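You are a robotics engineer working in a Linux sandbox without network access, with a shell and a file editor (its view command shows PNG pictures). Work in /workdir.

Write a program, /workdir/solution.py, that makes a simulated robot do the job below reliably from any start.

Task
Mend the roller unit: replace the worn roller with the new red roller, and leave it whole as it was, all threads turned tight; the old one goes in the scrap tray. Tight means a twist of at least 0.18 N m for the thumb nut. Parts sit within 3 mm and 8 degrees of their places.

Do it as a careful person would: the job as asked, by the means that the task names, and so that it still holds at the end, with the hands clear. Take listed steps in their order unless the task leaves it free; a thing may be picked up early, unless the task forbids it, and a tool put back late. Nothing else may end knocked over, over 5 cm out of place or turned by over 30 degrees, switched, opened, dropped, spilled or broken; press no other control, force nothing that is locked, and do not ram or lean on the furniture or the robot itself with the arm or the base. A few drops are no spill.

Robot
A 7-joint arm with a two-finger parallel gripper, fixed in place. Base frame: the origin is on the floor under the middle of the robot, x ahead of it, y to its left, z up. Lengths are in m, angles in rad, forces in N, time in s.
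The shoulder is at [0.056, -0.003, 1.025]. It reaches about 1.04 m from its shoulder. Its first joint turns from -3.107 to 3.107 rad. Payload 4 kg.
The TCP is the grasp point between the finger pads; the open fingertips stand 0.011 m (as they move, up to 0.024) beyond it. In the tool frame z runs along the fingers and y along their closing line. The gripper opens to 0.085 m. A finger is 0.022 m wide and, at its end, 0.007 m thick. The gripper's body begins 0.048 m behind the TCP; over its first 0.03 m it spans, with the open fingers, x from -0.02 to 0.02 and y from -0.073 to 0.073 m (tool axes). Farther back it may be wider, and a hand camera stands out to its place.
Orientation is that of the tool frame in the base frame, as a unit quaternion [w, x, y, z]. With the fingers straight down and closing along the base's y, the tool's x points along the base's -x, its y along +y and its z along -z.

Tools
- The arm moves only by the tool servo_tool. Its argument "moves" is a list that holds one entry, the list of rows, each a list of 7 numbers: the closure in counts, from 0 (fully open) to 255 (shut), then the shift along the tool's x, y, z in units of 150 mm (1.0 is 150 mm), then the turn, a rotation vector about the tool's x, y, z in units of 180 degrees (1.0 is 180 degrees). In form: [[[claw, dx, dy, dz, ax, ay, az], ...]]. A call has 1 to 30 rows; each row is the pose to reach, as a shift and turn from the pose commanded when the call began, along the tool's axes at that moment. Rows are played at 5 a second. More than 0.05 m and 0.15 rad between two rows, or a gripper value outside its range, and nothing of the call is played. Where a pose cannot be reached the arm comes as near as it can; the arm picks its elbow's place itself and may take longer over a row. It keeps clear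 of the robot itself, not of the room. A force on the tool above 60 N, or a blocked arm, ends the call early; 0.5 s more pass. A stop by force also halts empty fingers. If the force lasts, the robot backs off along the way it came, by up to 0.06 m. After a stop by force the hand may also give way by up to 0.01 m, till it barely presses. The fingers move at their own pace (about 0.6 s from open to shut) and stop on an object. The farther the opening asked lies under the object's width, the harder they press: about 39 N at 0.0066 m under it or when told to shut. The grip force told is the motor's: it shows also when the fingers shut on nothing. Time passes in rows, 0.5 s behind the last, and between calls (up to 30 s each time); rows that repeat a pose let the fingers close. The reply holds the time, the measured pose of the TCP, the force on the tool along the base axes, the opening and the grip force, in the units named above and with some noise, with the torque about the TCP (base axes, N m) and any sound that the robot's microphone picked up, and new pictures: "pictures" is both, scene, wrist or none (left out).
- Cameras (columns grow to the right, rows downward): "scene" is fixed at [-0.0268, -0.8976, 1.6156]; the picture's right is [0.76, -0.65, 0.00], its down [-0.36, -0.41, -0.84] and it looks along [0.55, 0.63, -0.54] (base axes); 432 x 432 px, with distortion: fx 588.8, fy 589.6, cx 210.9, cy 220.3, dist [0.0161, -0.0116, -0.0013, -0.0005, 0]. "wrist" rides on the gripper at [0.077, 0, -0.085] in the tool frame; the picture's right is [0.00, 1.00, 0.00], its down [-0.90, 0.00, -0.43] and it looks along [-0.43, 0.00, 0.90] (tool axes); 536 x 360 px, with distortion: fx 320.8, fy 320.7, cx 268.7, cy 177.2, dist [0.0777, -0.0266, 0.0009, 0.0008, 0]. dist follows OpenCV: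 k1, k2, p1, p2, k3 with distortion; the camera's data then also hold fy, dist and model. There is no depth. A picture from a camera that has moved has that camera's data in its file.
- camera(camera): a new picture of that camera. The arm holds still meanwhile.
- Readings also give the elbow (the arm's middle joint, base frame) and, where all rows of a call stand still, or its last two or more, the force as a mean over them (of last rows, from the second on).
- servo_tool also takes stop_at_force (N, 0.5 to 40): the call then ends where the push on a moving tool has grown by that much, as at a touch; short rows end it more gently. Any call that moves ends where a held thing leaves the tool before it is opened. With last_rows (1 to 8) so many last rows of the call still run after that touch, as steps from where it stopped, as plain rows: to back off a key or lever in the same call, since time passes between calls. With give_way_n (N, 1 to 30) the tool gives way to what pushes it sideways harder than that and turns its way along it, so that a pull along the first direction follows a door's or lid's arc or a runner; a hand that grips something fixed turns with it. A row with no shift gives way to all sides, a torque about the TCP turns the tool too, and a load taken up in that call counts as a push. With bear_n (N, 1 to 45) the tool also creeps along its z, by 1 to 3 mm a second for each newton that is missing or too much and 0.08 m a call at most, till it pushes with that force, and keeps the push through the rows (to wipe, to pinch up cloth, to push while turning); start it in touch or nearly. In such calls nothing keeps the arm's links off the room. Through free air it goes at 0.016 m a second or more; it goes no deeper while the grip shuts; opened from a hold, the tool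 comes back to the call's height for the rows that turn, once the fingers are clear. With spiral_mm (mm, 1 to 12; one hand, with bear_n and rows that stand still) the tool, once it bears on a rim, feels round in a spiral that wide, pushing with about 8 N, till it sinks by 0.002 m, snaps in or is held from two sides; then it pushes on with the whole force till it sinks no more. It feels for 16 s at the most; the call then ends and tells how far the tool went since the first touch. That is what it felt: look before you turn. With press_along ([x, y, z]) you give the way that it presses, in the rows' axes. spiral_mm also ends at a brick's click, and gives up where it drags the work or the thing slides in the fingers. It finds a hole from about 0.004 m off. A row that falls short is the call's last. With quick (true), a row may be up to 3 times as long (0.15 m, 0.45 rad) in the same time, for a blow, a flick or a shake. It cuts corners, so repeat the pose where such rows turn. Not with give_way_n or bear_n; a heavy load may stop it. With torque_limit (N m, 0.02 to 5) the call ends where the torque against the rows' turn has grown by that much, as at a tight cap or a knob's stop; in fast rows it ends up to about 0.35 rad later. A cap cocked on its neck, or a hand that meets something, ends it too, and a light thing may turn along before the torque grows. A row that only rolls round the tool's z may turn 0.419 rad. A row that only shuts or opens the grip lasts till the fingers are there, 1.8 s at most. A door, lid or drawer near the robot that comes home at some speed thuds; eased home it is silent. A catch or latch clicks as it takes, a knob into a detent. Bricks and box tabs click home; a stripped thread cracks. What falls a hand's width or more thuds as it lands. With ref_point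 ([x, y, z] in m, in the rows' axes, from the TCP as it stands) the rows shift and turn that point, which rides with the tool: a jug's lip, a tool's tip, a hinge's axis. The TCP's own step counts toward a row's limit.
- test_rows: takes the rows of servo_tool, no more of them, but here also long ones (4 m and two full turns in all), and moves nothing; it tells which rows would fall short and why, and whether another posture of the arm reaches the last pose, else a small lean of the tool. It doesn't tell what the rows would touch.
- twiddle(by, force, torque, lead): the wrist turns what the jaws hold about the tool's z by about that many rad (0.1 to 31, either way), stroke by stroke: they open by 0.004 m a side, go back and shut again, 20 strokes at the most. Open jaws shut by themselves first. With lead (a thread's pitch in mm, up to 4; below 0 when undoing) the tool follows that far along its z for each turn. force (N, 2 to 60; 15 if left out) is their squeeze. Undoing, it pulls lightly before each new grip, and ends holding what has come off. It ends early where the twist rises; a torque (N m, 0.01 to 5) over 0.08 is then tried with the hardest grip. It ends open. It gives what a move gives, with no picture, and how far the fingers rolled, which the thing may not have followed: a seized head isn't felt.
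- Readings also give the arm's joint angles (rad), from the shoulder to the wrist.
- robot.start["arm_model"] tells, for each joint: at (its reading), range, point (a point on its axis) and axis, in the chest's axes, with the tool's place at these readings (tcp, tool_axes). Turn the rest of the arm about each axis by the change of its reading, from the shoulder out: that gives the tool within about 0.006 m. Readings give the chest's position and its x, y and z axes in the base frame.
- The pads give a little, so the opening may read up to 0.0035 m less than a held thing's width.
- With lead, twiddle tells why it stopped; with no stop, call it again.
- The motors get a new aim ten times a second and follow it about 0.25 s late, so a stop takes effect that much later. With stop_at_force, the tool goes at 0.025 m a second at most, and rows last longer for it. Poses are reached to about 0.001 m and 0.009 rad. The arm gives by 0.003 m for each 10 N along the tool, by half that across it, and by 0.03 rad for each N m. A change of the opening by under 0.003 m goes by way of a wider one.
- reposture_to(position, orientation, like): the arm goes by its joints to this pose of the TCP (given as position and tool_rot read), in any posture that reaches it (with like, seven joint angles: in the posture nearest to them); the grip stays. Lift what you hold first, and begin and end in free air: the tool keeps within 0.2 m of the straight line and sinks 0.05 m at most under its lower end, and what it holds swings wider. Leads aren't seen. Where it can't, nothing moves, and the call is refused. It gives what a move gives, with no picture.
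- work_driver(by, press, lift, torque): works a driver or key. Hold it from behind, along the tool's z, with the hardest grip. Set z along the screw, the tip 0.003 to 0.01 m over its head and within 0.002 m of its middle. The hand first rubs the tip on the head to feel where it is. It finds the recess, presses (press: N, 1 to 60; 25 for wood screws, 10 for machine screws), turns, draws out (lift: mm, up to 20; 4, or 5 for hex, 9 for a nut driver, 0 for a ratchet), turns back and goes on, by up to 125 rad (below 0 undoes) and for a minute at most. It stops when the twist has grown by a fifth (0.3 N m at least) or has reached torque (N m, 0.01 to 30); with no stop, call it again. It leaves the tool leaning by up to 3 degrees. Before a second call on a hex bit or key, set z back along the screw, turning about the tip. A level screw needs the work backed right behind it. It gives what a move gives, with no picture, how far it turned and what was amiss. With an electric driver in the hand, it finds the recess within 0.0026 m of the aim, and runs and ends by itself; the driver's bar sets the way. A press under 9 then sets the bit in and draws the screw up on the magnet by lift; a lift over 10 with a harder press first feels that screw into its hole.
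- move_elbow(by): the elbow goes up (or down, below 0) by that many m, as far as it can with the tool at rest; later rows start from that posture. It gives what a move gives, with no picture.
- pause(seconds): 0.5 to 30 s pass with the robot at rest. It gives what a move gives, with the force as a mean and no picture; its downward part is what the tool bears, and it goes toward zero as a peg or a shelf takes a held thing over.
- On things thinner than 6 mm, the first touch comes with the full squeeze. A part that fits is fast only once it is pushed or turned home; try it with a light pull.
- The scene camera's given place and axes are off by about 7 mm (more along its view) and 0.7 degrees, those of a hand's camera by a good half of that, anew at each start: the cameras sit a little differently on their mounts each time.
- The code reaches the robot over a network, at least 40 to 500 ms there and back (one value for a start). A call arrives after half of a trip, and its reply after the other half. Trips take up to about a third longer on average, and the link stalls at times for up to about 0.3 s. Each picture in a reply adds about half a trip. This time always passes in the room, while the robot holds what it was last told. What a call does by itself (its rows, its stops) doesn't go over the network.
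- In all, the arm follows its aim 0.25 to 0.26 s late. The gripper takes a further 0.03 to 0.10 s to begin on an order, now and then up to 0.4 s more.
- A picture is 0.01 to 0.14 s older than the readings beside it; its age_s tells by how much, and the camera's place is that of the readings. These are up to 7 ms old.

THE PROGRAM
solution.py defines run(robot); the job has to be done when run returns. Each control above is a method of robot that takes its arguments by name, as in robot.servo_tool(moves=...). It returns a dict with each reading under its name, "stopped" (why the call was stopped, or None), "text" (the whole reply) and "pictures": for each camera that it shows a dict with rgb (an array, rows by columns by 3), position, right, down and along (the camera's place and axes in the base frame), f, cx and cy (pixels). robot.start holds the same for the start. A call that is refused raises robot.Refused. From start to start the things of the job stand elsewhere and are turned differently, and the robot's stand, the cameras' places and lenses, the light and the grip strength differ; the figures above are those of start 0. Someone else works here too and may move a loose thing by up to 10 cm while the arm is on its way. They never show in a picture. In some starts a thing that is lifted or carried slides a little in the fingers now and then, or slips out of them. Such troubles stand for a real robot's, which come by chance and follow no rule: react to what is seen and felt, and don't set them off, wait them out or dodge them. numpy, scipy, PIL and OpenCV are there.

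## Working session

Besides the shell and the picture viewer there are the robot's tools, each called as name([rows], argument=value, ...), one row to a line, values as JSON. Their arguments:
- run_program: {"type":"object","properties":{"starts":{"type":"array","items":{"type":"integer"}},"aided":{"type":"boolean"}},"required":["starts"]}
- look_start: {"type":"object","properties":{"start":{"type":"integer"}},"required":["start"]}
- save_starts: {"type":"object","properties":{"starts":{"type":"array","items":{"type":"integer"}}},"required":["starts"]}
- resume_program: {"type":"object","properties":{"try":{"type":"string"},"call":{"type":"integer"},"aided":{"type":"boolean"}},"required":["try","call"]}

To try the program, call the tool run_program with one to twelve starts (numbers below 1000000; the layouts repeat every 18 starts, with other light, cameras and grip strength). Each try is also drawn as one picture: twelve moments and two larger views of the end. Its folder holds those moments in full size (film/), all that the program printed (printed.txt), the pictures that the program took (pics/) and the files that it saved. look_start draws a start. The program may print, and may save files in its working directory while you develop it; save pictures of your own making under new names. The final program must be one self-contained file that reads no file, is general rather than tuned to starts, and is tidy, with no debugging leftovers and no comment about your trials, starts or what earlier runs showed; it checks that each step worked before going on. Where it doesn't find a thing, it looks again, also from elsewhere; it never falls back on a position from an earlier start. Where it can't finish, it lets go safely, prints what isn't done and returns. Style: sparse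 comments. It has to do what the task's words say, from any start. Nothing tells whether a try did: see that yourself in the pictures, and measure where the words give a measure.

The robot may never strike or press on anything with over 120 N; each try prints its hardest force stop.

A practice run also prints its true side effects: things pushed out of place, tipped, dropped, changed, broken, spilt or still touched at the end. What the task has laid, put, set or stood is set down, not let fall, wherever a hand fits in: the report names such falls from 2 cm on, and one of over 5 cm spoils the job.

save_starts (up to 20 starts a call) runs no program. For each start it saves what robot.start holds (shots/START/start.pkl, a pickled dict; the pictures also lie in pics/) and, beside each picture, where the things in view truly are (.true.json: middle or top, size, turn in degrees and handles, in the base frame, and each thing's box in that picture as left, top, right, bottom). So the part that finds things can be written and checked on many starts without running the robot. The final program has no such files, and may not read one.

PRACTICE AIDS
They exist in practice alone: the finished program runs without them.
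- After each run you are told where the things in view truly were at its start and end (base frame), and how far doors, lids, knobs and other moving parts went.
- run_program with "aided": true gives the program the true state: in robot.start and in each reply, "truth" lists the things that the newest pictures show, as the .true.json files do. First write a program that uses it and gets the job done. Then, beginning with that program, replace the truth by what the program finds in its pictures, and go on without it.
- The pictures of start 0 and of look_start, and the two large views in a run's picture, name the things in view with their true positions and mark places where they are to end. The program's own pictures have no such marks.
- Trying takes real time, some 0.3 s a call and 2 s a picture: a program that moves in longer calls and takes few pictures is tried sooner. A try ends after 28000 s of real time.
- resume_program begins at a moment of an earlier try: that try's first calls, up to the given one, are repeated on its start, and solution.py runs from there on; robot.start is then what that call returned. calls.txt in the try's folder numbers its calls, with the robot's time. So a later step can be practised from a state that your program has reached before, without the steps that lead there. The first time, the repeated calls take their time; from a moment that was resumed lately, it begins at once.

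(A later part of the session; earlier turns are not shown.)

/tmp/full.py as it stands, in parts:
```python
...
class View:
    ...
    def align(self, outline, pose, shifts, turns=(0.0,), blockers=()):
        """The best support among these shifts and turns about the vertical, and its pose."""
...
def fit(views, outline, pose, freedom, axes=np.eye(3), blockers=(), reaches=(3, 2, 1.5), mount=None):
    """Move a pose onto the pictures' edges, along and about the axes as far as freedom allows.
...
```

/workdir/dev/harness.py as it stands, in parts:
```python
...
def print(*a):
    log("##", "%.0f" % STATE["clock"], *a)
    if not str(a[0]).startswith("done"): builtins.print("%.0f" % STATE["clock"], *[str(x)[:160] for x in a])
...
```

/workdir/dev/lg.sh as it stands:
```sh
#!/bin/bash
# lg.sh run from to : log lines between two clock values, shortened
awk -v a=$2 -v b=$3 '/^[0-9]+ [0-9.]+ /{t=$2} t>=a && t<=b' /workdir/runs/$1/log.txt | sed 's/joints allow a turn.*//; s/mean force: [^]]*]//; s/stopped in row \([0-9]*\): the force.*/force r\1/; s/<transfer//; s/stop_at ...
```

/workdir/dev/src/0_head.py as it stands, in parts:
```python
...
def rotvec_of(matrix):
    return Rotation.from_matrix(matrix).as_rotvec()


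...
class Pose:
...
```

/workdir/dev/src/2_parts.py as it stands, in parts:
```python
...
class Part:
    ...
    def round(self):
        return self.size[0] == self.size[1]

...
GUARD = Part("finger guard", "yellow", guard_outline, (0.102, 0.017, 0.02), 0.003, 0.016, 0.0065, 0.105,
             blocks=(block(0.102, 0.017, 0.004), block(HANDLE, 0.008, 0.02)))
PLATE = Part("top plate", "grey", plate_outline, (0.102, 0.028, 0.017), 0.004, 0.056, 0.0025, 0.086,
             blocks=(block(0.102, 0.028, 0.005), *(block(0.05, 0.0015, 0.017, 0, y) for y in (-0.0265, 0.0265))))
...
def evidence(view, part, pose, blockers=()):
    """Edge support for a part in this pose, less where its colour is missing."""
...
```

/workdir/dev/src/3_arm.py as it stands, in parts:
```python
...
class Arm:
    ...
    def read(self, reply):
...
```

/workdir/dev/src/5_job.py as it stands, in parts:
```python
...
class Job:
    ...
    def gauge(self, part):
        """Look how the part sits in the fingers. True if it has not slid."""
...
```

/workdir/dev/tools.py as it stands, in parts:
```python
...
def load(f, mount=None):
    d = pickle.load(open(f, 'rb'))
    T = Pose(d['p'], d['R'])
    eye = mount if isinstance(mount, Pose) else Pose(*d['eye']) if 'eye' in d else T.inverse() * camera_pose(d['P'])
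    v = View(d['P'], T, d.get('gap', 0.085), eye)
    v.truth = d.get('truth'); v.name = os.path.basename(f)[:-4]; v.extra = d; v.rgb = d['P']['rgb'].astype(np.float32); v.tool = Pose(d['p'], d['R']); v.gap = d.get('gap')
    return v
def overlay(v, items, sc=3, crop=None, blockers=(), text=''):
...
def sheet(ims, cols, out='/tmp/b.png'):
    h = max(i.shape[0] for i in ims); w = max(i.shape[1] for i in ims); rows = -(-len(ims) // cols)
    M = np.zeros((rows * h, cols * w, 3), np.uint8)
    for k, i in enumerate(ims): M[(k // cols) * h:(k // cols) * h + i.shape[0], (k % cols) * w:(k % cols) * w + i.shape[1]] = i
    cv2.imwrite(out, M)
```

run_program(starts=[0,7,12,14], aided=true)

```text
start 0: the program ran to its end; ended at 2004 s after 736 calls; force stops 0; side effects: none; picture: runs/009_start0/film.png
truly, at the start (base frame, m): red roller middle [0.772, -0.369, 0.765], turned 7.0 degrees; knurled roller middle [0.71, -0.15, 0.791], turned -90.0 degrees; guide roller middle [0.71, -0.194, 0.791], turned -90.0 degrees; top plate middle [0.71, -0.15, 0.834], turned -90.0 degrees; finger guard middle [0.71, -0.15, 0.855], turned -90.0 degrees; thumb nut middle [0.71, -0.062, 0.857], turned -90.0 degrees; thumb nut middle [0.71, -0.238, 0.857], turned -90.0 degrees; worn roller middle [0.71, -0.106, 0.791], turned -90.0 degrees; unit scrap top [0.617, 0.114, 0.744], turned -71.0 degrees
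truly, at the end (base frame, m): red roller middle [0.71, -0.106, 0.791], turned -24.0 degrees; knurled roller middle [0.71, -0.15, 0.791], turned -90.0 degrees; guide roller middle [0.71, -0.194, 0.791], turned -90.0 degrees; top plate middle [0.71, -0.15, 0.834], turned -90.0 degrees; finger guard middle [0.71, -0.151, 0.855], turned -90.0 degrees; spacer sleeve middle [0.709, -0.062, 0.838], turned -89.0 degrees; thumb nut middle [0.71, -0.061, 0.857], turned 156.0 degrees; thumb nut middle [0.71, -0.238, 0.857], turned 118.0 degrees; worn roller middle [0.617, 0.112, 0.769], turned 19.0 degrees; unit scrap top [0.617, 0.114, 0.744], turned -71.0 degrees; scrap tray middle [0.617, 0.114, 0.759], turned -71.0 degrees; roller unit leaflet middle [0.969, -0.122, 0.873], turned -87.0 degrees
253 left thumb nut: it slipped out of the fingers
948 right spacer sleeve: it slipped out of the fingers
985 right spacer sleeve: it slipped out of the fingers
1089 finger guard: it has slid in the fingers
1119 finger guard: it has slid in the fingers
1150 finger guard: it has slid in the fingers
1180 finger guard: it has slid in the fingers
1211 finger guard: it has slid in the fingers
1241 finger guard: it has slid in the fingers
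1271 finger guard: it has slid in the fingers
1302 finger guard: it has slid in the fingers
BUDGET SPENT
clock 2004 calls 736 pics 88

start 7: the program ran to its end; ended at 1270 s after 493 calls; force stops 0; side effects: none; picture: runs/009_start7/film.png
truly, at the start (base frame, m): red roller middle [0.725, -0.272, 0.765], turned -75.0 degrees; knurled roller middle [0.71, 0.0, 0.791], turned -90.0 degrees; guide roller middle [0.71, -0.044, 0.791], turned -90.0 degrees; top plate middle [0.71, 0.0, 0.834], turned -90.0 degrees; finger guard middle [0.71, 0.0, 0.855], turned -90.0 degrees; spacer sleeve middle [0.71, 0.088, 0.838], turned -90.0 degrees; spacer sleeve middle [0.71, -0.088, 0.838], turned -90.0 degrees; thumb nut middle [0.71, 0.088, 0.857], turned -90.0 degrees; thumb nut middle [0.71, -0.088, 0.857], turned -90.0 degrees; worn roller middle [0.71, 0.044, 0.791], turned -90.0 degrees; unit scrap top [0.737, 0.358, 0.744], turned -107.0 degrees
truly, at the end (base frame, m): red roller middle [0.71, 0.044, 0.791], turned -75.0 degrees; knurled roller middle [0.71, 0.0, 0.791], turned -90.0 degrees; guide roller middle [0.71, -0.044, 0.791], turned -90.0 degrees; top plate middle [0.71, 0.0, 0.834], turned -90.0 degrees; finger guard middle [0.709, 0.001, 0.845], turned -90.0 degrees; thumb nut middle [0.525, -0.139, 0.748], turned 92.0 degrees; worn roller middle [0.745, 0.363, 0.769], turned -16.0 degrees; unit scrap top [0.737, 0.358, 0.744], turned -107.0 degrees
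829 finger guard: it has slid in the fingers
860 finger guard: it has slid in the fingers
891 finger guard: it has slid in the fingers
924 finger guard: it has slid in the fingers
954 finger guard: it slipped out of the fingers
1268 Stopped: the finger guard is not to be found
1268 Not done: fit the finger guard; fit the right thumb nut; fit the left thumb nut; tighten the left thumb nut; tighten the right thumb nut; check the finished unit; check t
clock 1270 calls 493 pics 86

start 12: the program ran to its end; ended at 1390 s after 494 calls; force stops 0; side effects: none; picture: runs/009_start12/film.png
truly, at the start (base frame, m): red roller middle [0.771, 0.023, 0.765], turned 121.0 degrees; knurled roller middle [0.66, -0.1, 0.791], turned -90.0 degrees; guide roller middle [0.66, -0.144, 0.791], turned -90.0 degrees; top plate middle [0.66, -0.1, 0.834], turned -90.0 degrees; finger guard middle [0.66, -0.1, 0.855], turned -90.0 degrees; thumb nut middle [0.66, -0.012, 0.857], turned -90.0 degrees; thumb nut middle [0.66, -0.188, 0.857], turned -90.0 degrees; worn roller middle [0.66, -0.056, 0.791], turned -90.0 degrees; unit scrap top [0.729, 0.267, 0.744], turned -84.0 degrees
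truly, at the end (base frame, m): red roller middle [0.66, -0.056, 0.791], turned 121.0 degrees; knurled roller middle [0.66, -0.1, 0.791], turned -90.0 degrees; guide roller middle [0.66, -0.144, 0.791], turned -90.0 degrees; top plate middle [0.661, -0.1, 0.834], turned -90.0 degrees; finger guard middle [0.661, -0.101, 0.855], turned -90.0 degrees; thumb nut middle [0.66, -0.012, 0.857], turned -116.0 degrees; thumb nut middle [0.66, -0.188, 0.857], turned 81.0 degrees; worn roller middle [0.73, 0.266, 0.769], turned 7.0 degrees; unit scrap top [0.729, 0.267, 0.744], turned -84.0 degrees; scrap tray middle [0.729, 0.267, 0.759], turned -84.0 degrees; roller unit leaflet middle [0.945, -0.082, 0.873], turned -89.0 degrees
891 finger guard: it has slid in the fingers
1117 left thumb nut: it has slid in the fingers
clock 1390 calls 494 pics 58

start 14: the program ran to its end; ended at 810 s after 316 calls; force stops 0; side effects: none; picture: runs/009_start14/film.png
truly, at the start (base frame, m): red roller middle [0.743, -0.356, 0.765], turned -101.0 degrees; knurled roller middle [0.66, -0.05, 0.791], turned -90.0 degrees; guide roller middle [0.66, -0.094, 0.791], turned -90.0 degrees; top plate middle [0.66, -0.05, 0.834], turned -90.0 degrees; finger guard middle [0.66, -0.05, 0.855], turned -90.0 degrees; thumb nut middle [0.66, 0.038, 0.857], turned -90.0 degrees; thumb nut middle [0.66, -0.138, 0.857], turned -90.0 degrees; worn roller middle [0.66, -0.006, 0.791], turned -90.0 degrees; unit scrap top [0.759, 0.233, 0.744], turned -72.0 degrees
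truly, at the end (base frame, m): red roller middle [0.379, -0.05, 0.756], turned -180.0 degrees; knurled roller middle [0.66, -0.05, 0.791], turned -90.0 degrees; guide roller middle [0.66, -0.094, 0.791], turned -90.0 degrees; thrust collar middle [0.585, -0.215, 0.744], turned -90.0 degrees; thrust collar middle [0.66, -0.05, 0.82], turned -90.0 degrees; thrust collar middle [0.66, -0.094, 0.82], turned -90.0 degrees; top plate middle [0.531, -0.05, 0.748], turned -90.0 degrees; finger guard middle [0.45, -0.05, 0.75], turned -90.0 degrees; spacer sleeve middle [0.536, 0.087, 0.747], turned -90.0 degrees; spacer sleeve middle [0.535, -0.185, 0.747], turned -90.0 degrees; thumb nut middle [0.475, 0.091, 0.748], turned 90.0 degrees; thumb nut middle [0.475, -0.19, 0.748], turned 92.0 degrees; worn roller middle [0.763, 0.233, 0.769], turned 19.0 degrees; unit scrap top [0.759, 0.233, 0.744], turned -72.0 degrees
716 red roller: the arm falls short
726 red roller: the arm falls short
735 red roller: the arm falls short
744 red roller: the arm falls short
754 red roller: the arm falls short
764 red roller: the arm falls short
773 red roller: the arm falls short
783 red roller: the arm falls short
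792 red roller: the arm falls short
802 red roller: the arm falls short
802 Stopped: the red roller did not get there in 12 attempts
802 Not done: fit the red roller; fit the thrust collar; fit the top plate; fit the right spacer sleeve; fit the left spacer sleeve; fit the finger guard; fit the right thumb
clock 809 calls 316 pics 43
```

```bash
cd /workdir; dev/lg.sh 009_start0 1060 1125 230 | grep -v "^   PIC" | head -50; echo; grep -n "ev gauge" runs/009_start*/log.txt | grep -E "guard|plate" | cut -c1-140
```

```text
372 1060.2 travel<insert 13  [0.7106, -0.063, 0.8932] yaw 1.574 tilt 0.004 F [0.6, 0.5, -0.4] Mz[ -0.02] gap 0.0153 39.0  
373 1061.1 look<gauge<insert 1  [0.7105, -0.0627, 0.8934] yaw 1.574 tilt 0.004 F [-0.4, -0.9, 0.4] Mz[ -0.01] gap 0.0153 38.6   
     ev gauge left spacer sleeve 0.47 [ 0.7102 -0.0624  0.8664] h 1.574 up 1.00
374 1062.2 settle<insert 1  [0.7105, -0.0627, 0.8897] yaw 1.574 tilt 0.004 F [0.5, 0.0, -0.9] Mz[ -0.03] gap 0.0153 39.5  
375 1066.5 feel<insert 18 {'saf': 5} [0.7109, -0.0617, 0.857] yaw 1.574 tilt 0.003 F [-1.3, 0.7, 2.5] Mz[ -0.01] gap 0.0153 38.9  
376 1067.9 fingers<insert 2  [0.7102, -0.0613, 0.8545] yaw 1.571 tilt 0.004 F [0.1, -0.3, -0.8] Mz[ 0.01] gap 0.0304 0.1   
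377 1069.6 travel<see_on_studs<locate 5  [0.7088, -0.0617, 0.8913] yaw 1.565 tilt 0.008 F [-0.6, 0.1, -0.1] Mz[ -0.02] gap 0.0304 0.1  
378 1070.5 look<see_on_studs<locate 1  [0.7088, -0.0617, 0.891] yaw 1.565 tilt 0.008 F [0.0, 0.5, -0.7] Mz[ 0.0] gap 0.0304 0.1   
     ev see_on_studs left spacer sleeve 0.59 [ 0.7101 -0.0621  0.8302] h 1.572 up 1.00
## 1070 done: fit the left spacer sleeve
379 1072.0 fingers<see_loose<locate 2  [0.7088, -0.0617, 0.891] yaw 1.565 tilt 0.008 F [0.3, -0.2, -1.1] Mz[ 0.03] gap 0.0405 0.0   
380 1075.4 travel<see_loose<locate 13  [0.5367, -0.1499, 0.8181] yaw 1.571 tilt 0.004 F [0.0, 1.1, 0.8] Mz[ -0.02] gap 0.0405 0.0  
381 1076.3 look<see_loose<locate 1  [0.5368, -0.15, 0.8182] yaw 1.571 tilt 0.003 F [-0.3, 0.0, -0.3] Mz[ -0.02] gap 0.0405 0.1   
     ev see_loose finger guard 0.95 [ 0.5369 -0.1507  0.7401] h 1.573 up 1.00
382 1078.2 fingers<close_on<pick 2  [0.5368, -0.15, 0.8182] yaw 1.571 tilt 0.003 F [0.7, -1.6, -0.4] Mz[ 0.03] gap 0.0304 0.1   
383 1081.3 feel<close_on<pick 12 {'saf': 6} [0.5368, -0.1503, 0.7703] yaw 1.571 tilt 0.003 F [-0.1, 0.4, -0.5] Mz[ 0.02] gap 0.0304 0.0  
384 1082.6 fingers<close_on<pick 2  [0.5368, -0.1503, 0.7705] yaw 1.571 tilt 0.003 F [0.1, 0.1, -0.4] Mz[ -0.02] gap 0.0157 38.3   
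385 1084.5 feel<lift<pick 6 {'saf': 8} [0.5361, -0.1503, 0.7897] yaw 1.571 tilt 0.003 F [-0.4, -0.3, 0.0] Mz[ 0.0] gap 0.0157 38.5  
386 1088.3 travel<insert 15  [0.7093, -0.1503, 0.8962] yaw 1.574 tilt 0.002 F [-0.3, 0.6, -0.3] Mz[ -0.03] gap 0.0157 38.6  
387 1089.2 look<gauge<insert 1  [0.7093, -0.1507, 0.8966] yaw 1.571 tilt 0.002 F [1.0, 1.0, -0.1] Mz[ 0.02] gap 0.0157 38.9   
     ev gauge finger guard 0.95 [ 0.7091 -0.1545  0.8662] h 1.571 up 1.00
## 1089 finger guard: it has slid in the fingers
388 1093.2 travel<set_down<park 15  [0.5374, -0.1499, 0.8297] yaw 1.571 tilt 0.002 F [0.5, 0.1, -0.2] Mz[ 0.0] gap 0.0157 38.5  
389 1096.5 feel<lower<set_down<park 13 {'saf': 4} [0.5386, -0.1494, 0.7804] yaw 1.571 tilt 0.002 F [0.1, 0.0, -0.4] Mz[ 0.05] gap 0.0157 38.7  
390 1098.2 feel<lower<set_down<park 12 {'saf': 3} [0.5382, -0.1496, 0.7753] yaw 1.574 tilt 0.002 F [0.6, 0.2, -0.3] Mz[ 0.01] gap 0.0157 38.4 STOP force r5
391 1099.5 fingers<set_down<park 2  [0.5382, -0.1497, 0.7754] yaw 1.571 tilt 0.002 F [-0.1, 1.0, 0.5] Mz[ 0.03] gap 0.0282 0.1   
392 1101.4 feel<rise<set_down<park 6 {'saf': 20} [0.5384, -0.1492, 0.8018] yaw 1.571 tilt 0.002 F [-1.1, 0.0, -0.4] Mz[ -0.01] gap 0.0282 0.1  
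393 1102.7 fingers<see_loose<locate 2  [0.538, -0.1493, 0.8015] yaw 1.571 tilt 0.002 F [-0.2, 0.1, 0.3] Mz[ 0.0] gap 0.04 0.0   
394 1104.2 travel<see_loose<locate 4  [0.5384, -0.1499, 0.8208] yaw 1.571 tilt 0.002 F [0.9, 0.1, 0.6] Mz[ 0.0] gap 0.0396 0.1  
395 1105.1 look<see_loose<locate 1  [0.5384, -0.1499, 0.8207] yaw 1.571 tilt 0.002 F [-0.4, -0.2, -0.3] Mz[ 0.01] gap 0.0396 0.0   
     ev see_loose finger guard 0.95 [ 0.5382 -0.1498  0.7401] h 1.572 up 1.00
396 1106.7 fingers<close_on<pick 2  [0.5384, -0.1497, 0.8207] yaw 1.571 tilt 0.006 F [0.1, 0.5, -0.4] Mz[ -0.04] gap 0.0296 0.1   
397 1110.0 feel<close_on<pick 13 {'saf': 6} [0.5369, -0.1498, 0.7704] yaw 1.571 tilt 0.006 F [-0.8, 0.3, 0.4] Mz[ 0.0] gap 0.0296 0.1  
398 1110.8 settle<close_on<pick 1  [0.538, -0.1497, 0.7703] yaw 1.571 tilt 0.006 F [-0.1, 0.0, 0.6] Mz[ -0.01] gap 0.0296 0.1  
399 1112.3 fingers<close_on<pick 2  [0.5379, -0.1504, 0.7712] yaw 1.574 tilt 0.000 F [0.0, 0.0, -0.2] Mz[ 0.03] gap 0.016 38.8   
400 1114.2 feel<lift<pick 6 {'saf': 8} [0.5386, -0.1509, 0.7908] yaw 1.574 tilt 0.002 F [-0.3, 0.1, -0.5] Mz[ -0.04] gap 0.016 38.5  
401 1117.9 travel<insert 15  [0.7106, -0.1507, 0.8982] yaw 1.574 tilt 0.002 F [-0.3, 0.7, 0.2] Mz[ 0.0] gap 0.016 38.6  
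402 1118.8 look<gauge<insert 1  [0.7104, -0.1509, 0.8983] yaw 1.574 tilt 0.000 F [0.4, 0.5, -0.7] Mz[ -0.01] gap 0.016 38.6   
     ev gauge finger guard 0.87 [ 0.7101 -0.1521  0.8673] h 1.574 up 1.00
## 1119 finger guard: it has slid in the fingers
403 1122.9 travel<set_down<park 15  [0.5402, -0.1514, 0.8286] yaw 1.574 tilt 0.006 F [0.4, -0.5, 0.3] Mz[ -0.02] gap 0.016 38.8  

runs/009_start0/log.txt:571:     ev gauge top plate 0.74 [ 0.7083 -0.1505  0.8667] h 1.573 up 1.00
runs/009_start0/log.txt:696:     ev gauge finger guard 0.95 [ 0.7091 -0.1545  0.8662] h 1.571 up 1.00
runs/009_start0/log.txt:716:     ev gauge finger guard 0.87 [ 0.7101 -0.1521  0.8673] h 1.574 up 1.00
runs/009_start0/log.txt:737:     ev gauge finger guard 0.88 [ 0.71   -0.1484  0.8676] h 1.574 up 1.00
runs/009_start0/log.txt:757:     ev gauge finger guard 0.88 [ 0.7099 -0.1469  0.8683] h 1.574 up 1.00
runs/009_start0/log.txt:777:     ev gauge finger guard 0.89 [ 0.7093 -0.1496  0.8682] h 1.574 up 1.00
runs/009_start0/log.txt:797:     ev gauge finger guard 0.85 [ 0.7084 -0.1471  0.8667] h 1.571 up 1.00
runs/009_start0/log.txt:817:     ev gauge finger guard 0.88 [ 0.7098 -0.1479  0.8661] h 1.575 up 1.00
runs/009_start0/log.txt:837:     ev gauge finger guard 0.86 [ 0.7104 -0.1503  0.8652] h 1.574 up 1.00
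runs/009_start0/log.txt:858:     ev gauge finger guard 0.90 [ 0.7094 -0.1483  0.8673] h 1.575 up 1.00
runs/009_start12/log.txt:472:     ev gauge top plate 0.75 [ 0.6602 -0.1011  0.8658] h 1.572 up 1.00
runs/009_start12/log.txt:541:     ev gauge finger guard 0.94 [ 0.6593 -0.098   0.8663] h 1.573 up 1.00
runs/009_start12/log.txt:561:     ev gauge finger guard 0.95 [ 0.659  -0.0973  0.8669] h 1.572 up 1.00
runs/009_start7/log.txt:469:     ev gauge top plate 0.75 [7.090e-01 1.000e-04 8.672e-01] h 1.571 up 1.00
runs/009_start7/log.txt:534:     ev gauge finger guard 0.89 [0.7089 0.0029 0.8661] h 1.571 up 1.00
runs/009_start7/log.txt:554:     ev gauge finger guard 0.91 [0.7095 0.0014 0.8667] h 1.570 up 1.00
runs/009_start7/log.txt:574:     ev gauge finger guard 0.89 [0.7096 0.0037 0.8692] h 1.571 up 1.00
runs/009_start7/log.txt:595:     ev gauge finger guard 0.88 [0.7096 0.0016 0.8651] h 1.566 up 1.00
```

```bash
cd /workdir; dev/lg.sh 009_start14 630 727 250 | sed 's/\(PIC [^ ]*\).*\(red roller [^;]*\).*/\1 \2/' | head -70
```

```text
255 633.2 travel<see_loose<locate 15  [0.8111, -0.4064, 0.8276] yaw 2.843 tilt 0.481 F [0.7, 0.0, 0.5] Mz[ 0.0] gap 0.0571 0.1  
256 634.0 look<see_loose<locate 1  [0.8104, -0.406, 0.8282] yaw 2.841 tilt 0.479 F [0.5, 0.1, 0.6] Mz[ 0.0] gap 0.0571 0.0   
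   PIC 031_see_loose red roller [0.813, -0.407, 0.756] y-124.0 t90
     ev see_loose red roller 0.88 [ 0.7925 -0.3929  0.7558] h 0.971 up -0.00
     ev sightings red roller 0.88 [ 0.7926 -0.3928  0.7558] h 0.969 up -0.00
     ev sightings red roller 0.52 [ 0.7979 -0.3829  0.7558] h 0.950 up -0.00
     ev sightings red roller 0.33 [ 0.7986 -0.3886  0.7558] h 0.599 up 0.00
     ev sightings red roller 0.38 [ 0.8    -0.3806  0.7558] h 0.924 up -0.00
     ev sightings red roller 0.27 [ 0.7938 -0.4108  0.7558] h 2.506 up -0.00
257 641.7 feel<close_on<pick<stand_up 16 {'saf': 6} [0.8108, -0.4063, 0.7666] yaw 2.843 tilt 0.474 F [-0.2, 0.2, -0.9] Mz[ -0.02] gap 0.0571 0.1  
258 642.6 settle<close_on<pick<stand_up 1  [0.8108, -0.4065, 0.7654] yaw 2.843 tilt 0.476 F [-0.1, -0.5, 0.2] Mz[ -0.03] gap 0.0571 0.1  
259 644.0 fingers<close_on<pick<stand_up 2  [0.8105, -0.4071, 0.7666] yaw 2.842 tilt 0.484 F [0.1, -1.3, 3.7] Mz[ 0.02] gap 0.032 34.2   
260 645.9 feel<lift<pick<stand_up 6 {'saf': 8} [0.8101, -0.4077, 0.7868] yaw 2.840 tilt 0.482 F [0.6, 0.9, -0.9] Mz[ -0.02] gap 0.032 34.8  
261 653.5 travel<set_down<park<stand_up 24  [0.4716, -0.1279, 0.824] yaw -1.739 tilt 0.482 F [0.0, 0.4, 0.3] Mz[ 0.02] gap 0.032 34.1  
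262 655.6 travel<set_down<park<stand_up 7  [0.3822, -0.0525, 0.8229] yaw -1.268 tilt 0.479 F [-0.2, -0.3, 0.0] Mz[ 0.01] gap 0.032 34.8  
263 658.6 feel<lower<set_down<park<stand_up 12 {'saf': 4} [0.3805, -0.0522, 0.7753] yaw -1.270 tilt 0.479 F [-0.1, 0.6, -0.1] Mz[ 0.01] gap 0.032 33.9  
264 660.8 feel<lower<set_down<park<stand_up 12 {'saf': 3} [0.38, -0.0525, 0.7665] yaw -1.270 tilt 0.479 F [-0.8, 0.5, -0.5] Mz[ -0.01] gap 0.032 34.2 STOP force r8
265 662.1 fingers<set_down<park<stand_up 2  [0.3805, -0.0517, 0.7668] yaw -1.270 tilt 0.479 F [1.0, 0.1, 0.3] Mz[ 0.03] gap 0.0433 0.1   
266 663.9 feel<rise<set_down<park<stand_up 6 {'saf': 20} [0.3808, -0.0515, 0.7916] yaw -1.270 tilt 0.479 F [0.7, -0.3, 0.4] Mz[ 0.0] gap 0.0433 0.0  
267 665.5 fingers<see_loose<locate 2  [0.3807, -0.0514, 0.7914] yaw -1.270 tilt 0.479 F [-0.1, 0.4, 0.0] Mz[ 0.02] gap 0.0455 0.1   
268 668.0 travel<see_loose<locate 9  [0.3796, -0.0497, 0.8207] yaw -1.568 tilt 0.002 F [0.1, -0.4, 0.7] Mz[ 0.0] gap 0.0455 0.0  
269 668.9 look<see_loose<locate 1  [0.3796, -0.0496, 0.8207] yaw -1.568 tilt 0.004 F [0.2, -0.6, -0.2] Mz[ 0.01] gap 0.0455 0.0   
   PIC 032_see_loose red roller [0.38, -0.055, 0.756] y18.0 t90
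     ev see_loose red roller 0.24 [ 0.3819 -0.0799  0.7558] h 3.137 up -0.00
     ev sightings red roller 0.87 [ 0.3728 -0.0315  0.7558] h 0.309 up 0.00
     ev sightings red roller 0.55 [ 0.3478 -0.0634  0.7558] h 1.860 up -0.00
     ev sightings red roller 0.47 [ 0.3522 -0.0787  0.7558] h 1.822 up -0.00
     ev sightings red roller 0.44 [ 0.3554 -0.0591  0.7558] h 1.915 up -0.00
     ev sightings red roller 0.39 [ 0.3657 -0.0345  0.7558] h 0.477 up -0.00
     ev sightings red roller 0.33 [ 0.3811 -0.029   0.7558] h 0.206 up -0.00
     ev sightings red roller 0.47 [ 0.3523 -0.079   0.7558] h 1.825 up -0.00
     ev sightings red roller 0.42 [ 0.3493 -0.0644  0.7558] h 2.006 up -0.00
270 678.7 travel<see_loose<locate 24  [0.3806, -0.0538, 0.8192] yaw 2.208 tilt 0.002 F [0.0, 0.3, -0.7] Mz[ -0.02] gap 0.0455 0.0  
271 680.2 travel<see_loose<locate 4  [0.3805, -0.0548, 0.8194] yaw 1.877 tilt 0.004 F [-0.2, -0.1, 0.4] Mz[ 0.01] gap 0.0455 0.0  
272 681.0 look<see_loose<locate 1  [0.3805, -0.0548, 0.8194] yaw 1.879 tilt 0.004 F [-0.4, -0.3, 0.5] Mz[ 0.0] gap 0.0455 0.0   
   PIC 033_see_loose red roller [0.38, -0.055, 0.756] y18.0 t90
     ev see_loose red roller 0.89 [ 0.3726 -0.0305  0.7558] h 0.317 up 0.00
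273 684.9 feel<close_on<pick<stand_up 14 {'saf': 6} [0.3811, -0.0549, 0.7662] yaw 1.889 tilt 0.006 F [-0.3, -0.6, -0.3] Mz[ 0.02] gap 0.0455 0.1  
274 685.8 settle<close_on<pick<stand_up 1  [0.3807, -0.0546, 0.7652] yaw 1.889 tilt 0.006 F [0.2, -1.0, -0.1] Mz[ 0.0] gap 0.0455 0.0  
275 687.0 fingers<close_on<pick<stand_up 2  [0.3808, -0.0545, 0.7651] yaw 1.887 tilt 0.002 F [0.2, -1.0, 0.5] Mz[ -0.01] gap 0.0313 34.2   
276 688.9 feel<lift<pick<stand_up 6 {'saf': 8} [0.3803, -0.054, 0.7847] yaw 1.887 tilt 0.002 F [0.7, 0.4, 0.2] Mz[ 0.03] gap 0.0313 34.5  
277 696.6 travel<set_down<park<stand_up 24  [0.3793, -0.0507, 0.8231] yaw -2.013 tilt 0.006 F [0.8, 0.1, -0.6] Mz[ -0.01] gap 0.0313 34.9  
278 698.3 travel<set_down<park<stand_up 5  [0.3801, -0.0499, 0.8228] yaw -1.568 tilt 0.006 F [0.8, 0.1, -0.2] Mz[ -0.02] gap 0.0313 34.6  
279 701.4 feel<lower<set_down<park<stand_up 12 {'saf': 4} [0.38, -0.0495, 0.7756] yaw -1.569 tilt 0.006 F [-0.4, 1.1, -0.6] Mz[ -0.01] gap 0.0313 34.2  
280 703.9 feel<lower<set_down<park<stand_up 13 {'saf': 3} [0.3787, -0.0495, 0.7651] yaw -1.569 tilt 0.006 F [-0.5, 0.0, 0.6] Mz[ 0.04] gap 0.0313 34.4 STOP force r9
281 705.2 fingers<set_down<park<stand_up 2  [0.3787, -0.0495, 0.7651] yaw -1.569 tilt 0.006 F [-0.7, -0.3, 0.7] Mz[ 0.01] gap 0.0435 0.1   
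282 707.0 feel<rise<set_down<park<stand_up 6 {'saf': 20} [0.3794, -0.0495, 0.7904] yaw -1.569 tilt 0.006 F [0.6, -0.3, 0.1] Mz[ -0.01] gap 0.0435 0.1  
283 708.6 fingers<see_loose<locate 2  [0.3794, -0.0493, 0.7901] yaw -1.569 tilt 0.006 F [-0.7, -0.3, -0.4] Mz[ 0.01] gap 0.0457 0.1   
284 710.1 travel<see_loose<locate 4  [0.3793, -0.0503, 0.8204] yaw -1.568 tilt 0.004 F [-0.1, -0.4, 0.2] Mz[ 0.04] gap 0.0457 0.0  
285 711.0 look<see_loose<locate 1  [0.3791, -0.0503, 0.8203] yaw -1.568 tilt 0.004 F [-0.3, 0.4, 0.4] Mz[ 0.02] gap 0.0457 0.0   
   PIC 034_see_loose red roller [0.379, -0.05, 0.756] y-180.0 t90
     ev see_loose red roller 0.91 [ 0.3789 -0.0754  0.7558] h 3.137 up -0.00
286 715.9 travel<close_on<stand_up 24  [0.3809, -0.0476, 0.8614] yaw -2.984 tilt 0.425 F [0.6, -0.4, -0.5] Mz[ 0.01] gap 0.0457 0.0  out of reach, approached as far as the arm can: row 15 (row 15: joint 4 at its end (1 is at the shoulder); short by 0
## 716 red roller: the arm falls short
287 719.9 travel<see_loose<locate 16  [0.3792, -0.0499, 0.8199] yaw -1.571 tilt 0.004 F [0.1, 0.4, -0.4] Mz[ 0.03] gap 0.0457 0.1  
288 720.8 look<see_loose<locate 1  [0.3793, -0.05, 0.82] yaw -1.574 tilt 0.004 F [0.1, -1.0, -0.5] Mz[ -0.01] gap 0.0457 0.1   
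   PIC 035_see_loose red roller [0.379, -0.05, 0.756] y-180.0 t90
     ev see_loose red roller 0.91 [ 0.3788 -0.0754  0.7558] h 3.138 up -0.00
289 725.6 travel<close_on<stand_up 24  [0.381, -0.0486, 0.8608] yaw -2.985 tilt 0.422 F [0.4, 0.4, -0.1] Mz[ 0.0] gap 0.0457 0.0  out of reach, approached as far as the arm can: row 15 (row 15: joint 4 at its end (1 is at the shoulder); short by 0.00
## 726 red roller: the arm falls short
```

```bash
cd /workdir; dev/lg.sh 009_start14 555 633 270 | sed 's/\(PIC [^ ]*\).*\(red roller [^;]*\).*/\1 \2/' | head -50; grep "^286 " runs/009_start14/log.txt | cut -c150-700; python3 -c "
import pickle;d=pickle.load(open('/workdir/shots/0/start.pkl','rb'))['arm_model'];print(d['range'])"
```

```text
223 555.5 fingers<set_down<park 2  [0.5849, -0.2149, 0.7653] yaw 1.574 tilt 0.000 F [0.1, 0.1, 0.9] Mz[ 0.03] gap 0.0291 0.0   
224 557.4 feel<rise<set_down<park 6 {'saf': 20} [0.5847, -0.2144, 0.7906] yaw 1.574 tilt 0.000 F [-0.6, 1.2, -1.0] Mz[ 0.0] gap 0.0291 0.1  
225 558.7 fingers<see_loose<locate 2  [0.5842, -0.2138, 0.7908] yaw 1.574 tilt 0.000 F [0.9, 0.2, 0.4] Mz[ -0.01] gap 0.0404 0.1   
226 560.2 travel<see_loose<locate 4  [0.5851, -0.2142, 0.8204] yaw 1.574 tilt 0.000 F [0.7, 0.3, -0.9] Mz[ 0.02] gap 0.0404 0.1  
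227 561.0 look<see_loose<locate 1  [0.5851, -0.2142, 0.8204] yaw 1.574 tilt 0.000 F [-0.2, 0.2, -0.6] Mz[ 0.01] gap 0.0404 0.0   
   PIC 025_see_loose red roller [0.743, -0.356, 0.765] y-101.0 t0
     ev see_loose thrust collar 0.97 [ 0.5848 -0.2146  0.7398] h 1.574 up 1.00
## 561 done: take off the thrust collar
228 562.6 fingers<see_on_studs<locate<discard 2  [0.585, -0.2143, 0.8204] yaw 1.565 tilt 0.000 F [1.0, 0.1, 0.1] Mz[ -0.02] gap 0.0464 0.2   
229 566.8 travel<see_on_studs<locate<discard 17  [0.6614, -0.0058, 0.8512] yaw 1.564 tilt 0.000 F [-0.1, 0.3, 0.0] Mz[ 0.01] gap 0.0464 0.1  
230 567.6 look<see_on_studs<locate<discard 1  [0.6612, -0.0059, 0.8515] yaw 1.564 tilt 0.003 F [0.3, 0.1, -0.6] Mz[ -0.03] gap 0.0464 0.0   
   PIC 026_see_on_studs red roller [0.743, -0.356, 0.765] y-101.0 t0
     ev see_on_studs worn roller 0.65 [ 0.66   -0.0058  0.7653] h 1.572 up 1.00
231 570.4 feel<close_on<pick<discard 9 {'saf': 6} [0.6596, -0.0071, 0.8173] yaw 1.574 tilt 0.003 F [0.1, -1.3, 0.1] Mz[ -0.01] gap 0.0464 0.0  
232 571.3 settle<close_on<pick<discard 1  [0.6605, -0.0065, 0.8164] yaw 1.574 tilt 0.000 F [-1.1, 0.2, -0.7] Mz[ -0.01] gap 0.0464 0.0  
233 572.1 settle<close_on<pick<discard 1  [0.6605, -0.0066, 0.8166] yaw 1.574 tilt 0.000 F [0.1, -0.4, 0.3] Mz[ 0.02] gap 0.0464 0.1  
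234 573.0 settle<close_on<pick<discard 1  [0.6607, -0.0051, 0.8166] yaw 1.574 tilt 0.000 F [-0.5, -0.4, -0.1] Mz[ 0.0] gap 0.0464 0.1  
235 574.2 fingers<close_on<pick<discard 2  [0.6605, -0.0054, 0.8166] yaw 1.568 tilt 0.000 F [-0.4, 0.2, 0.2] Mz[ -0.01] gap 0.0313 34.4   
236 578.7 feel<lift<pick<discard 19 {'saf': 8} [0.6604, -0.0059, 0.8921] yaw 1.568 tilt 0.000 F [-0.1, 1.1, 0.3] Mz[ -0.01] gap 0.0313 34.9  
237 582.7 travel<view_from<tray_views<scrap 16  [0.7606, 0.2302, 0.9292] yaw 1.564 tilt 0.131 F [0.3, 0.9, -0.3] Mz[ 0.01] gap 0.0313 34.7  
238 583.5 look<view_from<tray_views<scrap 1  [0.7604, 0.2303, 0.9296] yaw 1.564 tilt 0.131 F [-0.5, -1.0, -0.7] Mz[ -0.02] gap 0.0313 34.5   
   PIC 027_tray_views red roller [0.743, -0.356, 0.765] y-101.0 t0
     ev sightings scrap tray 0.82 [0.7587 0.2321 0.7398] h 1.889 up 1.00
     ev sightings scrap tray 0.68 [0.7646 0.2303 0.7398] h 1.775 up 1.00
     ev sightings scrap tray 0.59 [0.7647 0.2168 0.7398] h 1.850 up 1.00
     ev sightings scrap tray 0.61 [0.7564 0.2391 0.7398] h 1.890 up 1.00
     ev sightings scrap tray 0.51 [0.7746 0.1993 0.7398] h 1.887 up 1.00
     ev sightings scrap tray 0.42 [0.7781 0.3635 0.7398] h 0.748 up 1.00
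     ev sightings scrap tray 0.48 [0.7852 0.3633 0.7398] h 1.048 up 1.00
     ev sightings scrap tray 0.45 [0.7716 0.1928 0.7398] h 1.890 up 1.00
239 591.2 travel<set_down<scrap<discard 20  [0.7594, 0.2321, 0.8506] yaw -2.830 tilt 0.071 F [-0.3, -0.3, 0.1] Mz[ 0.0] gap 0.0313 35.0  
240 594.3 feel<lower<set_down<scrap 12 {'saf': 4} [0.7593, 0.2315, 0.8052] yaw -2.822 tilt 0.071 F [-0.1, 0.7, -1.3] Mz[ -0.02] gap 0.0313 34.4  
241 597.0 feel<lower<set_down<scrap 12 {'saf': 3} [0.7594, 0.2317, 0.7954] yaw -2.822 tilt 0.071 F [-0.4, -1.0, -0.2] Mz[ -0.02] gap 0.0313 35.2 STOP force r11
242 598.3 fingers<set_down<scrap<discard 2  [0.7592, 0.2324, 0.7952] yaw -2.822 tilt 0.071 F [-0.5, -0.5, 0.2] Mz[ 0.0] gap 0.0433 0.0   
243 600.1 feel<rise<set_down<scrap 6 {'saf': 20} [0.7595, 0.233, 0.8212] yaw -2.822 tilt 0.071 F [0.3, -0.2, 0.0] Mz[ 0.01] gap 0.0433 0.1  
244 601.7 fingers<see_loose<locate<discard 2  [0.7595, 0.2329, 0.8212] yaw -2.822 tilt 0.071 F [0.8, 0.1, -0.5] Mz[ 0.0] gap 0.0458 0.1   
245 607.4 travel<see_loose<locate<discard 24  [0.7601, 0.2302, 0.8244] yaw 1.043 tilt 0.124 F [-0.4, 0.0, -0.5] Mz[ 0.01] gap 0.0458 0.0  
246 608.2 travel<see_loose<locate<discard 1  [0.7604, 0.2307, 0.8252] yaw 1.045 tilt 0.124 F [0.9, -0.1, -0.1] Mz[ 0.02] gap 0.0458 0.0  
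247 609.1 look<see_loose<locate<discard 1  [0.7604, 0.2307, 0.8254] yaw 1.047 tilt 0.124 F [0.1, -0.1, -0.1] Mz[ 0.02] gap 0.0458 0.0   
   PIC 028_see_loose red roller [0.743, -0.356, 0.765] y-101.0 t0
     ev see_loose worn roller 0.86 [0.763  0.2326 0.7438] h -2.705 up 1.00
## 609 done: put the worn roller in the scrap tray
248 615.4 travel<see_loose<locate 24  [0.7463, -0.2154, 0.8265] yaw 1.654 tilt 0.160 F [-0.6, -0.3, 0.0] Mz[ 0.01] gap 0.0458 0.1  
249 617.6 travel<see_loose<locate 8  [0.7428, -0.3511, 0.8213] yaw 1.836 tilt 0.240 F [-0.6, -0.5, -0.1] Mz[ -0.03] gap 0.0458 0.1  
250 618.5 look<see_loose<locate 1  [0.7429, -0.351, 0.8218] yaw 1.836 tilt 0.240 F [-0.1, -0.4, 0.0] Mz[ -0.02] gap 0.0458 0.0   
   PIC 029_see_loose red roller [0.813, -0.407, 0.756] y-124.0 t90
     ev see_loose red roller 0.00 [ 0.7429 -0.3517  0.7398] h 0.000 up 1.00
251 620.3 fingers<lookouts<locate 2  [0.743, -0.351, 0.8218] yaw 1.836 tilt 0.240 F [0.3, 0.0, -0.7] Mz[ 0.0] gap 0.0851 0.1   
252 622.4 travel<lookouts<locate 7  [0.7422, -0.3556, 0.9422] yaw 1.583 tilt 0.243 F [-0.1, 0.0, 0.9] Mz[ 0.02] gap 0.0851 0.1  
253 623.2 look<lookouts<locate 1  [0.7422, -0.3556, 0.9424] yaw 1.583 tilt 0.243 F [0.4, -0.2, -0.2] Mz[ 0.0] gap 0.0851 0.0   
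 0.0457 0.0  out of reach, approached as far as the arm can: row 15 (row 15: joint 4 at its end (1 is at the shoulder); short by 0.003 m and 0.052 rad) joints allow a turn about the tool's z of: [6.283, -5.585]
[[-3.05433, 3.05433], [-2.19911, 2.19911], [-3.05433, 3.05433], [0.03491, 2.53073], [-3.05433, 3.05433], [-2.04204, 2.04204], [-3.05433, 3.05433]]
```

```bash
cd /workdir; cat > /tmp/t.py <<'EOF'
exec(open('/workdir/dev/tools.py').read())
ims=[]
for f in sorted(glob.glob('runs/009_start*/*gauge.pkl')+glob.glob('runs/008_start*/*gauge.pkl')):
    v=load(f); h=v.extra['held']
    if not h or 'guard' not in h[0] and 'plate' not in h[0]: continue
    part=GUARD if 'guard' in h[0] else PLATE
    exp=v.tool*Pose(h[1],h[2])
    pose = v.align(part.outline, exp, np.outer(np.linspace(-0.008, 0.008, 65), v.tool.R[:, 0]))[1]
    pose = fit([v], part.outline, pose, (0.002, 0.0003, 0.0001, 0.002, .03, 0.004), axes=v.tool.R)
    t=[t for t in v.truth if t['name']==part.name]
    print(f[5:-10], part.name[:3], 'exp',np.round(exp.p,4),'d',np.round((pose.p-exp.p)@v.tool.R*1000,1),'rot',np.round(rotvec_of(exp.R.T@pose.R),3),'ev %.2f %.2f'%(evidence(v,part,exp),evidence(v,part,pose)), t and (t[0]['centre'],t[0]['tilt'],t[0]['foot_top_z']))
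    if part is GUARD and len(ims)<2: ims.append(overlay(v,[(part.outline,exp)],1.5))
    if part is GUARD and len(ims)<2: ims.append(overlay(v,[(part.outline,pose)],1.5))
sheet(ims,2)
EOF
python3 /tmp/t.py
```

```text
008_start11/036 top exp [ 0.5597 -0.1489  0.8663] d [ 0.3  0.2 -0.1] rot [-0.    -0.002  0.004] ev 0.74 0.75 ([0.56, -0.149, 0.875], 0, [0.866, 0.884])
008_start11/045 fin exp [ 0.5598 -0.1494  0.8681] d [-2.6  0.2 -0. ] rot [-0.     0.006  0.002] ev 0.90 0.93 ([0.56, -0.15, 0.878], 1, [0.867, 0.889])
008_start3/036 top exp [ 0.66   -0.0478  0.8668] d [-0.   0.1 -0.1] rot [-0.     0.003  0.002] ev 0.71 0.71 ([0.66, -0.048, 0.876], 0, [0.866, 0.885])
008_start3/057 fin exp [ 0.6593 -0.0493  0.8666] d [-3.2 -0.1 -0. ] rot [ 0.    -0.004 -0.002] ev 0.82 0.96 ([0.659, -0.049, 0.877], 0, [0.866, 0.887])
008_start5/036 top exp [ 0.5599 -0.2002  0.8668] d [ 0.4  0.1 -0.2] rot [-0.    -0.002  0.   ] ev 0.74 0.75 ([0.56, -0.201, 0.875], 1, [0.866, 0.885])
008_start5/045 fin exp [ 0.5604 -0.1989  0.8666] d [-2.5  0.1 -0.1] rot [-0.     0.007 -0.002] ev 0.90 0.98 ([0.56, -0.199, 0.877], 0, [0.867, 0.887])
009_start0/047 top exp [ 0.7087 -0.1498  0.8666] d [ 0.7  0.3 -0.1] rot [ 0.     0.001 -0.   ] ev 0.70 0.74 ([0.709, -0.15, 0.875], 0, [0.866, 0.884])
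009_start0/060 fin exp [ 0.7093 -0.151   0.8662] d [3.5 0.2 0. ] rot [-0.    -0.074  0.   ] ev 0.85 0.95 ([0.709, -0.151, 0.872], 1, [0.861, 0.883])
009_start0/062 fin exp [ 0.7104 -0.1503  0.8672] d [ 1.8  0.3 -0.1] rot [-0.     0.     0.001] ev 0.89 0.87 ([0.71, -0.152, 0.877], 0, [0.867, 0.887])
009_start0/064 fin exp [ 0.7104 -0.1501  0.8674] d [-1.7  0.4 -0.2] rot [-0.     0.001  0.002] ev 0.92 0.88 ([0.71, -0.151, 0.877], 0, [0.867, 0.888])
009_start0/066 fin exp [ 0.7102 -0.1496  0.8682] d [-2.6  0.3 -0.1] rot [-0.    -0.002  0.001] ev 0.86 0.88 ([0.71, -0.15, 0.878], 0, [0.868, 0.888])
009_start0/068 fin exp [ 0.7096 -0.1511  0.8681] d [-1.5  0.3 -0.1] rot [-0.     0.002  0.001] ev 0.84 0.89 ([0.71, -0.151, 0.878], 0, [0.868, 0.888])
009_start0/070 fin exp [ 0.7085 -0.1493  0.8667] d [-2.2  0.1 -0. ] rot [-0.    -0.004 -0.001] ev 0.85 0.85 ([0.709, -0.15, 0.877], 0, [0.866, 0.887])
009_start0/072 fin exp [ 0.7102 -0.1498  0.8661] d [-1.9  0.4 -0. ] rot [-0.     0.008  0.001] ev 0.85 0.88 ([0.71, -0.15, 0.876], 0, [0.866, 0.886])
009_start0/074 fin exp [ 0.7108 -0.1526  0.8651] d [-2.3  0.4 -0.1] rot [-0.     0.003  0.001] ev 0.86 0.86 ([0.711, -0.153, 0.875], 0, [0.865, 0.885])
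009_start0/076 fin exp [ 0.7096 -0.1497  0.8672] d [-1.3  0.2 -0.1] rot [-0.    -0.001  0.001] ev 0.93 0.90 ([0.71, -0.151, 0.877], 0, [0.866, 0.888])
009_start12/036 top exp [ 0.6605 -0.1002  0.8658] d [ 0.9  0.3 -0.1] rot [ 0.    -0.003  0.   ] ev 0.72 0.75 ([0.66, -0.101, 0.874], 0, [0.865, 0.883])
009_start12/045 fin exp [ 0.6595 -0.0997  0.8664] d [-1.7  0.2  0. ] rot [-0.     0.007  0.001] ev 0.86 0.94 ([0.659, -0.1, 0.877], 0, [0.867, 0.887])
009_start12/047 fin exp [ 0.6592 -0.0982  0.867 ] d [-0.9  0.2  0. ] rot [-0.     0.006 -0.   ] ev 0.92 0.95 ([0.659, -0.099, 0.877], 0, [0.867, 0.888])
009_start7/037 top exp [7.092e-01 4.000e-04 8.671e-01] d [ 0.2  0.2 -0.1] rot [-0.001 -0.001  0.001] ev 0.73 0.75 ([0.709, 0.0, 0.876], 0, [0.867, 0.885])
009_start7/046 fin exp [ 7.089e-01 -2.000e-04  8.661e-01] d [-3.1  0.1 -0. ] rot [ 0.     0.003 -0.003] ev 0.89 0.89 ([0.709, 0.0, 0.876], 0, [0.866, 0.886])
009_start7/048 fin exp [ 7.096e-01 -6.000e-04  8.668e-01] d [-1.9  0.1  0. ] rot [-0.    -0.002 -0.002] ev 0.90 0.91 ([0.71, -0.001, 0.877], 0, [0.867, 0.887])
009_start7/050 fin exp [7.098e-01 3.000e-04 8.692e-01] d [-3.3  0.1 -0.1] rot [-0.     0.001 -0.003] ev 0.84 0.89 ([0.71, 0.001, 0.879], 0, [0.869, 0.89])
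009_start7/052 fin exp [ 0.7096 -0.0016  0.8651] d [-3.2  0.1 -0. ] rot [ 0.     0.009 -0.002] ev 0.83 0.88 ([0.71, -0.002, 0.875], 0, [0.865, 0.885])
```

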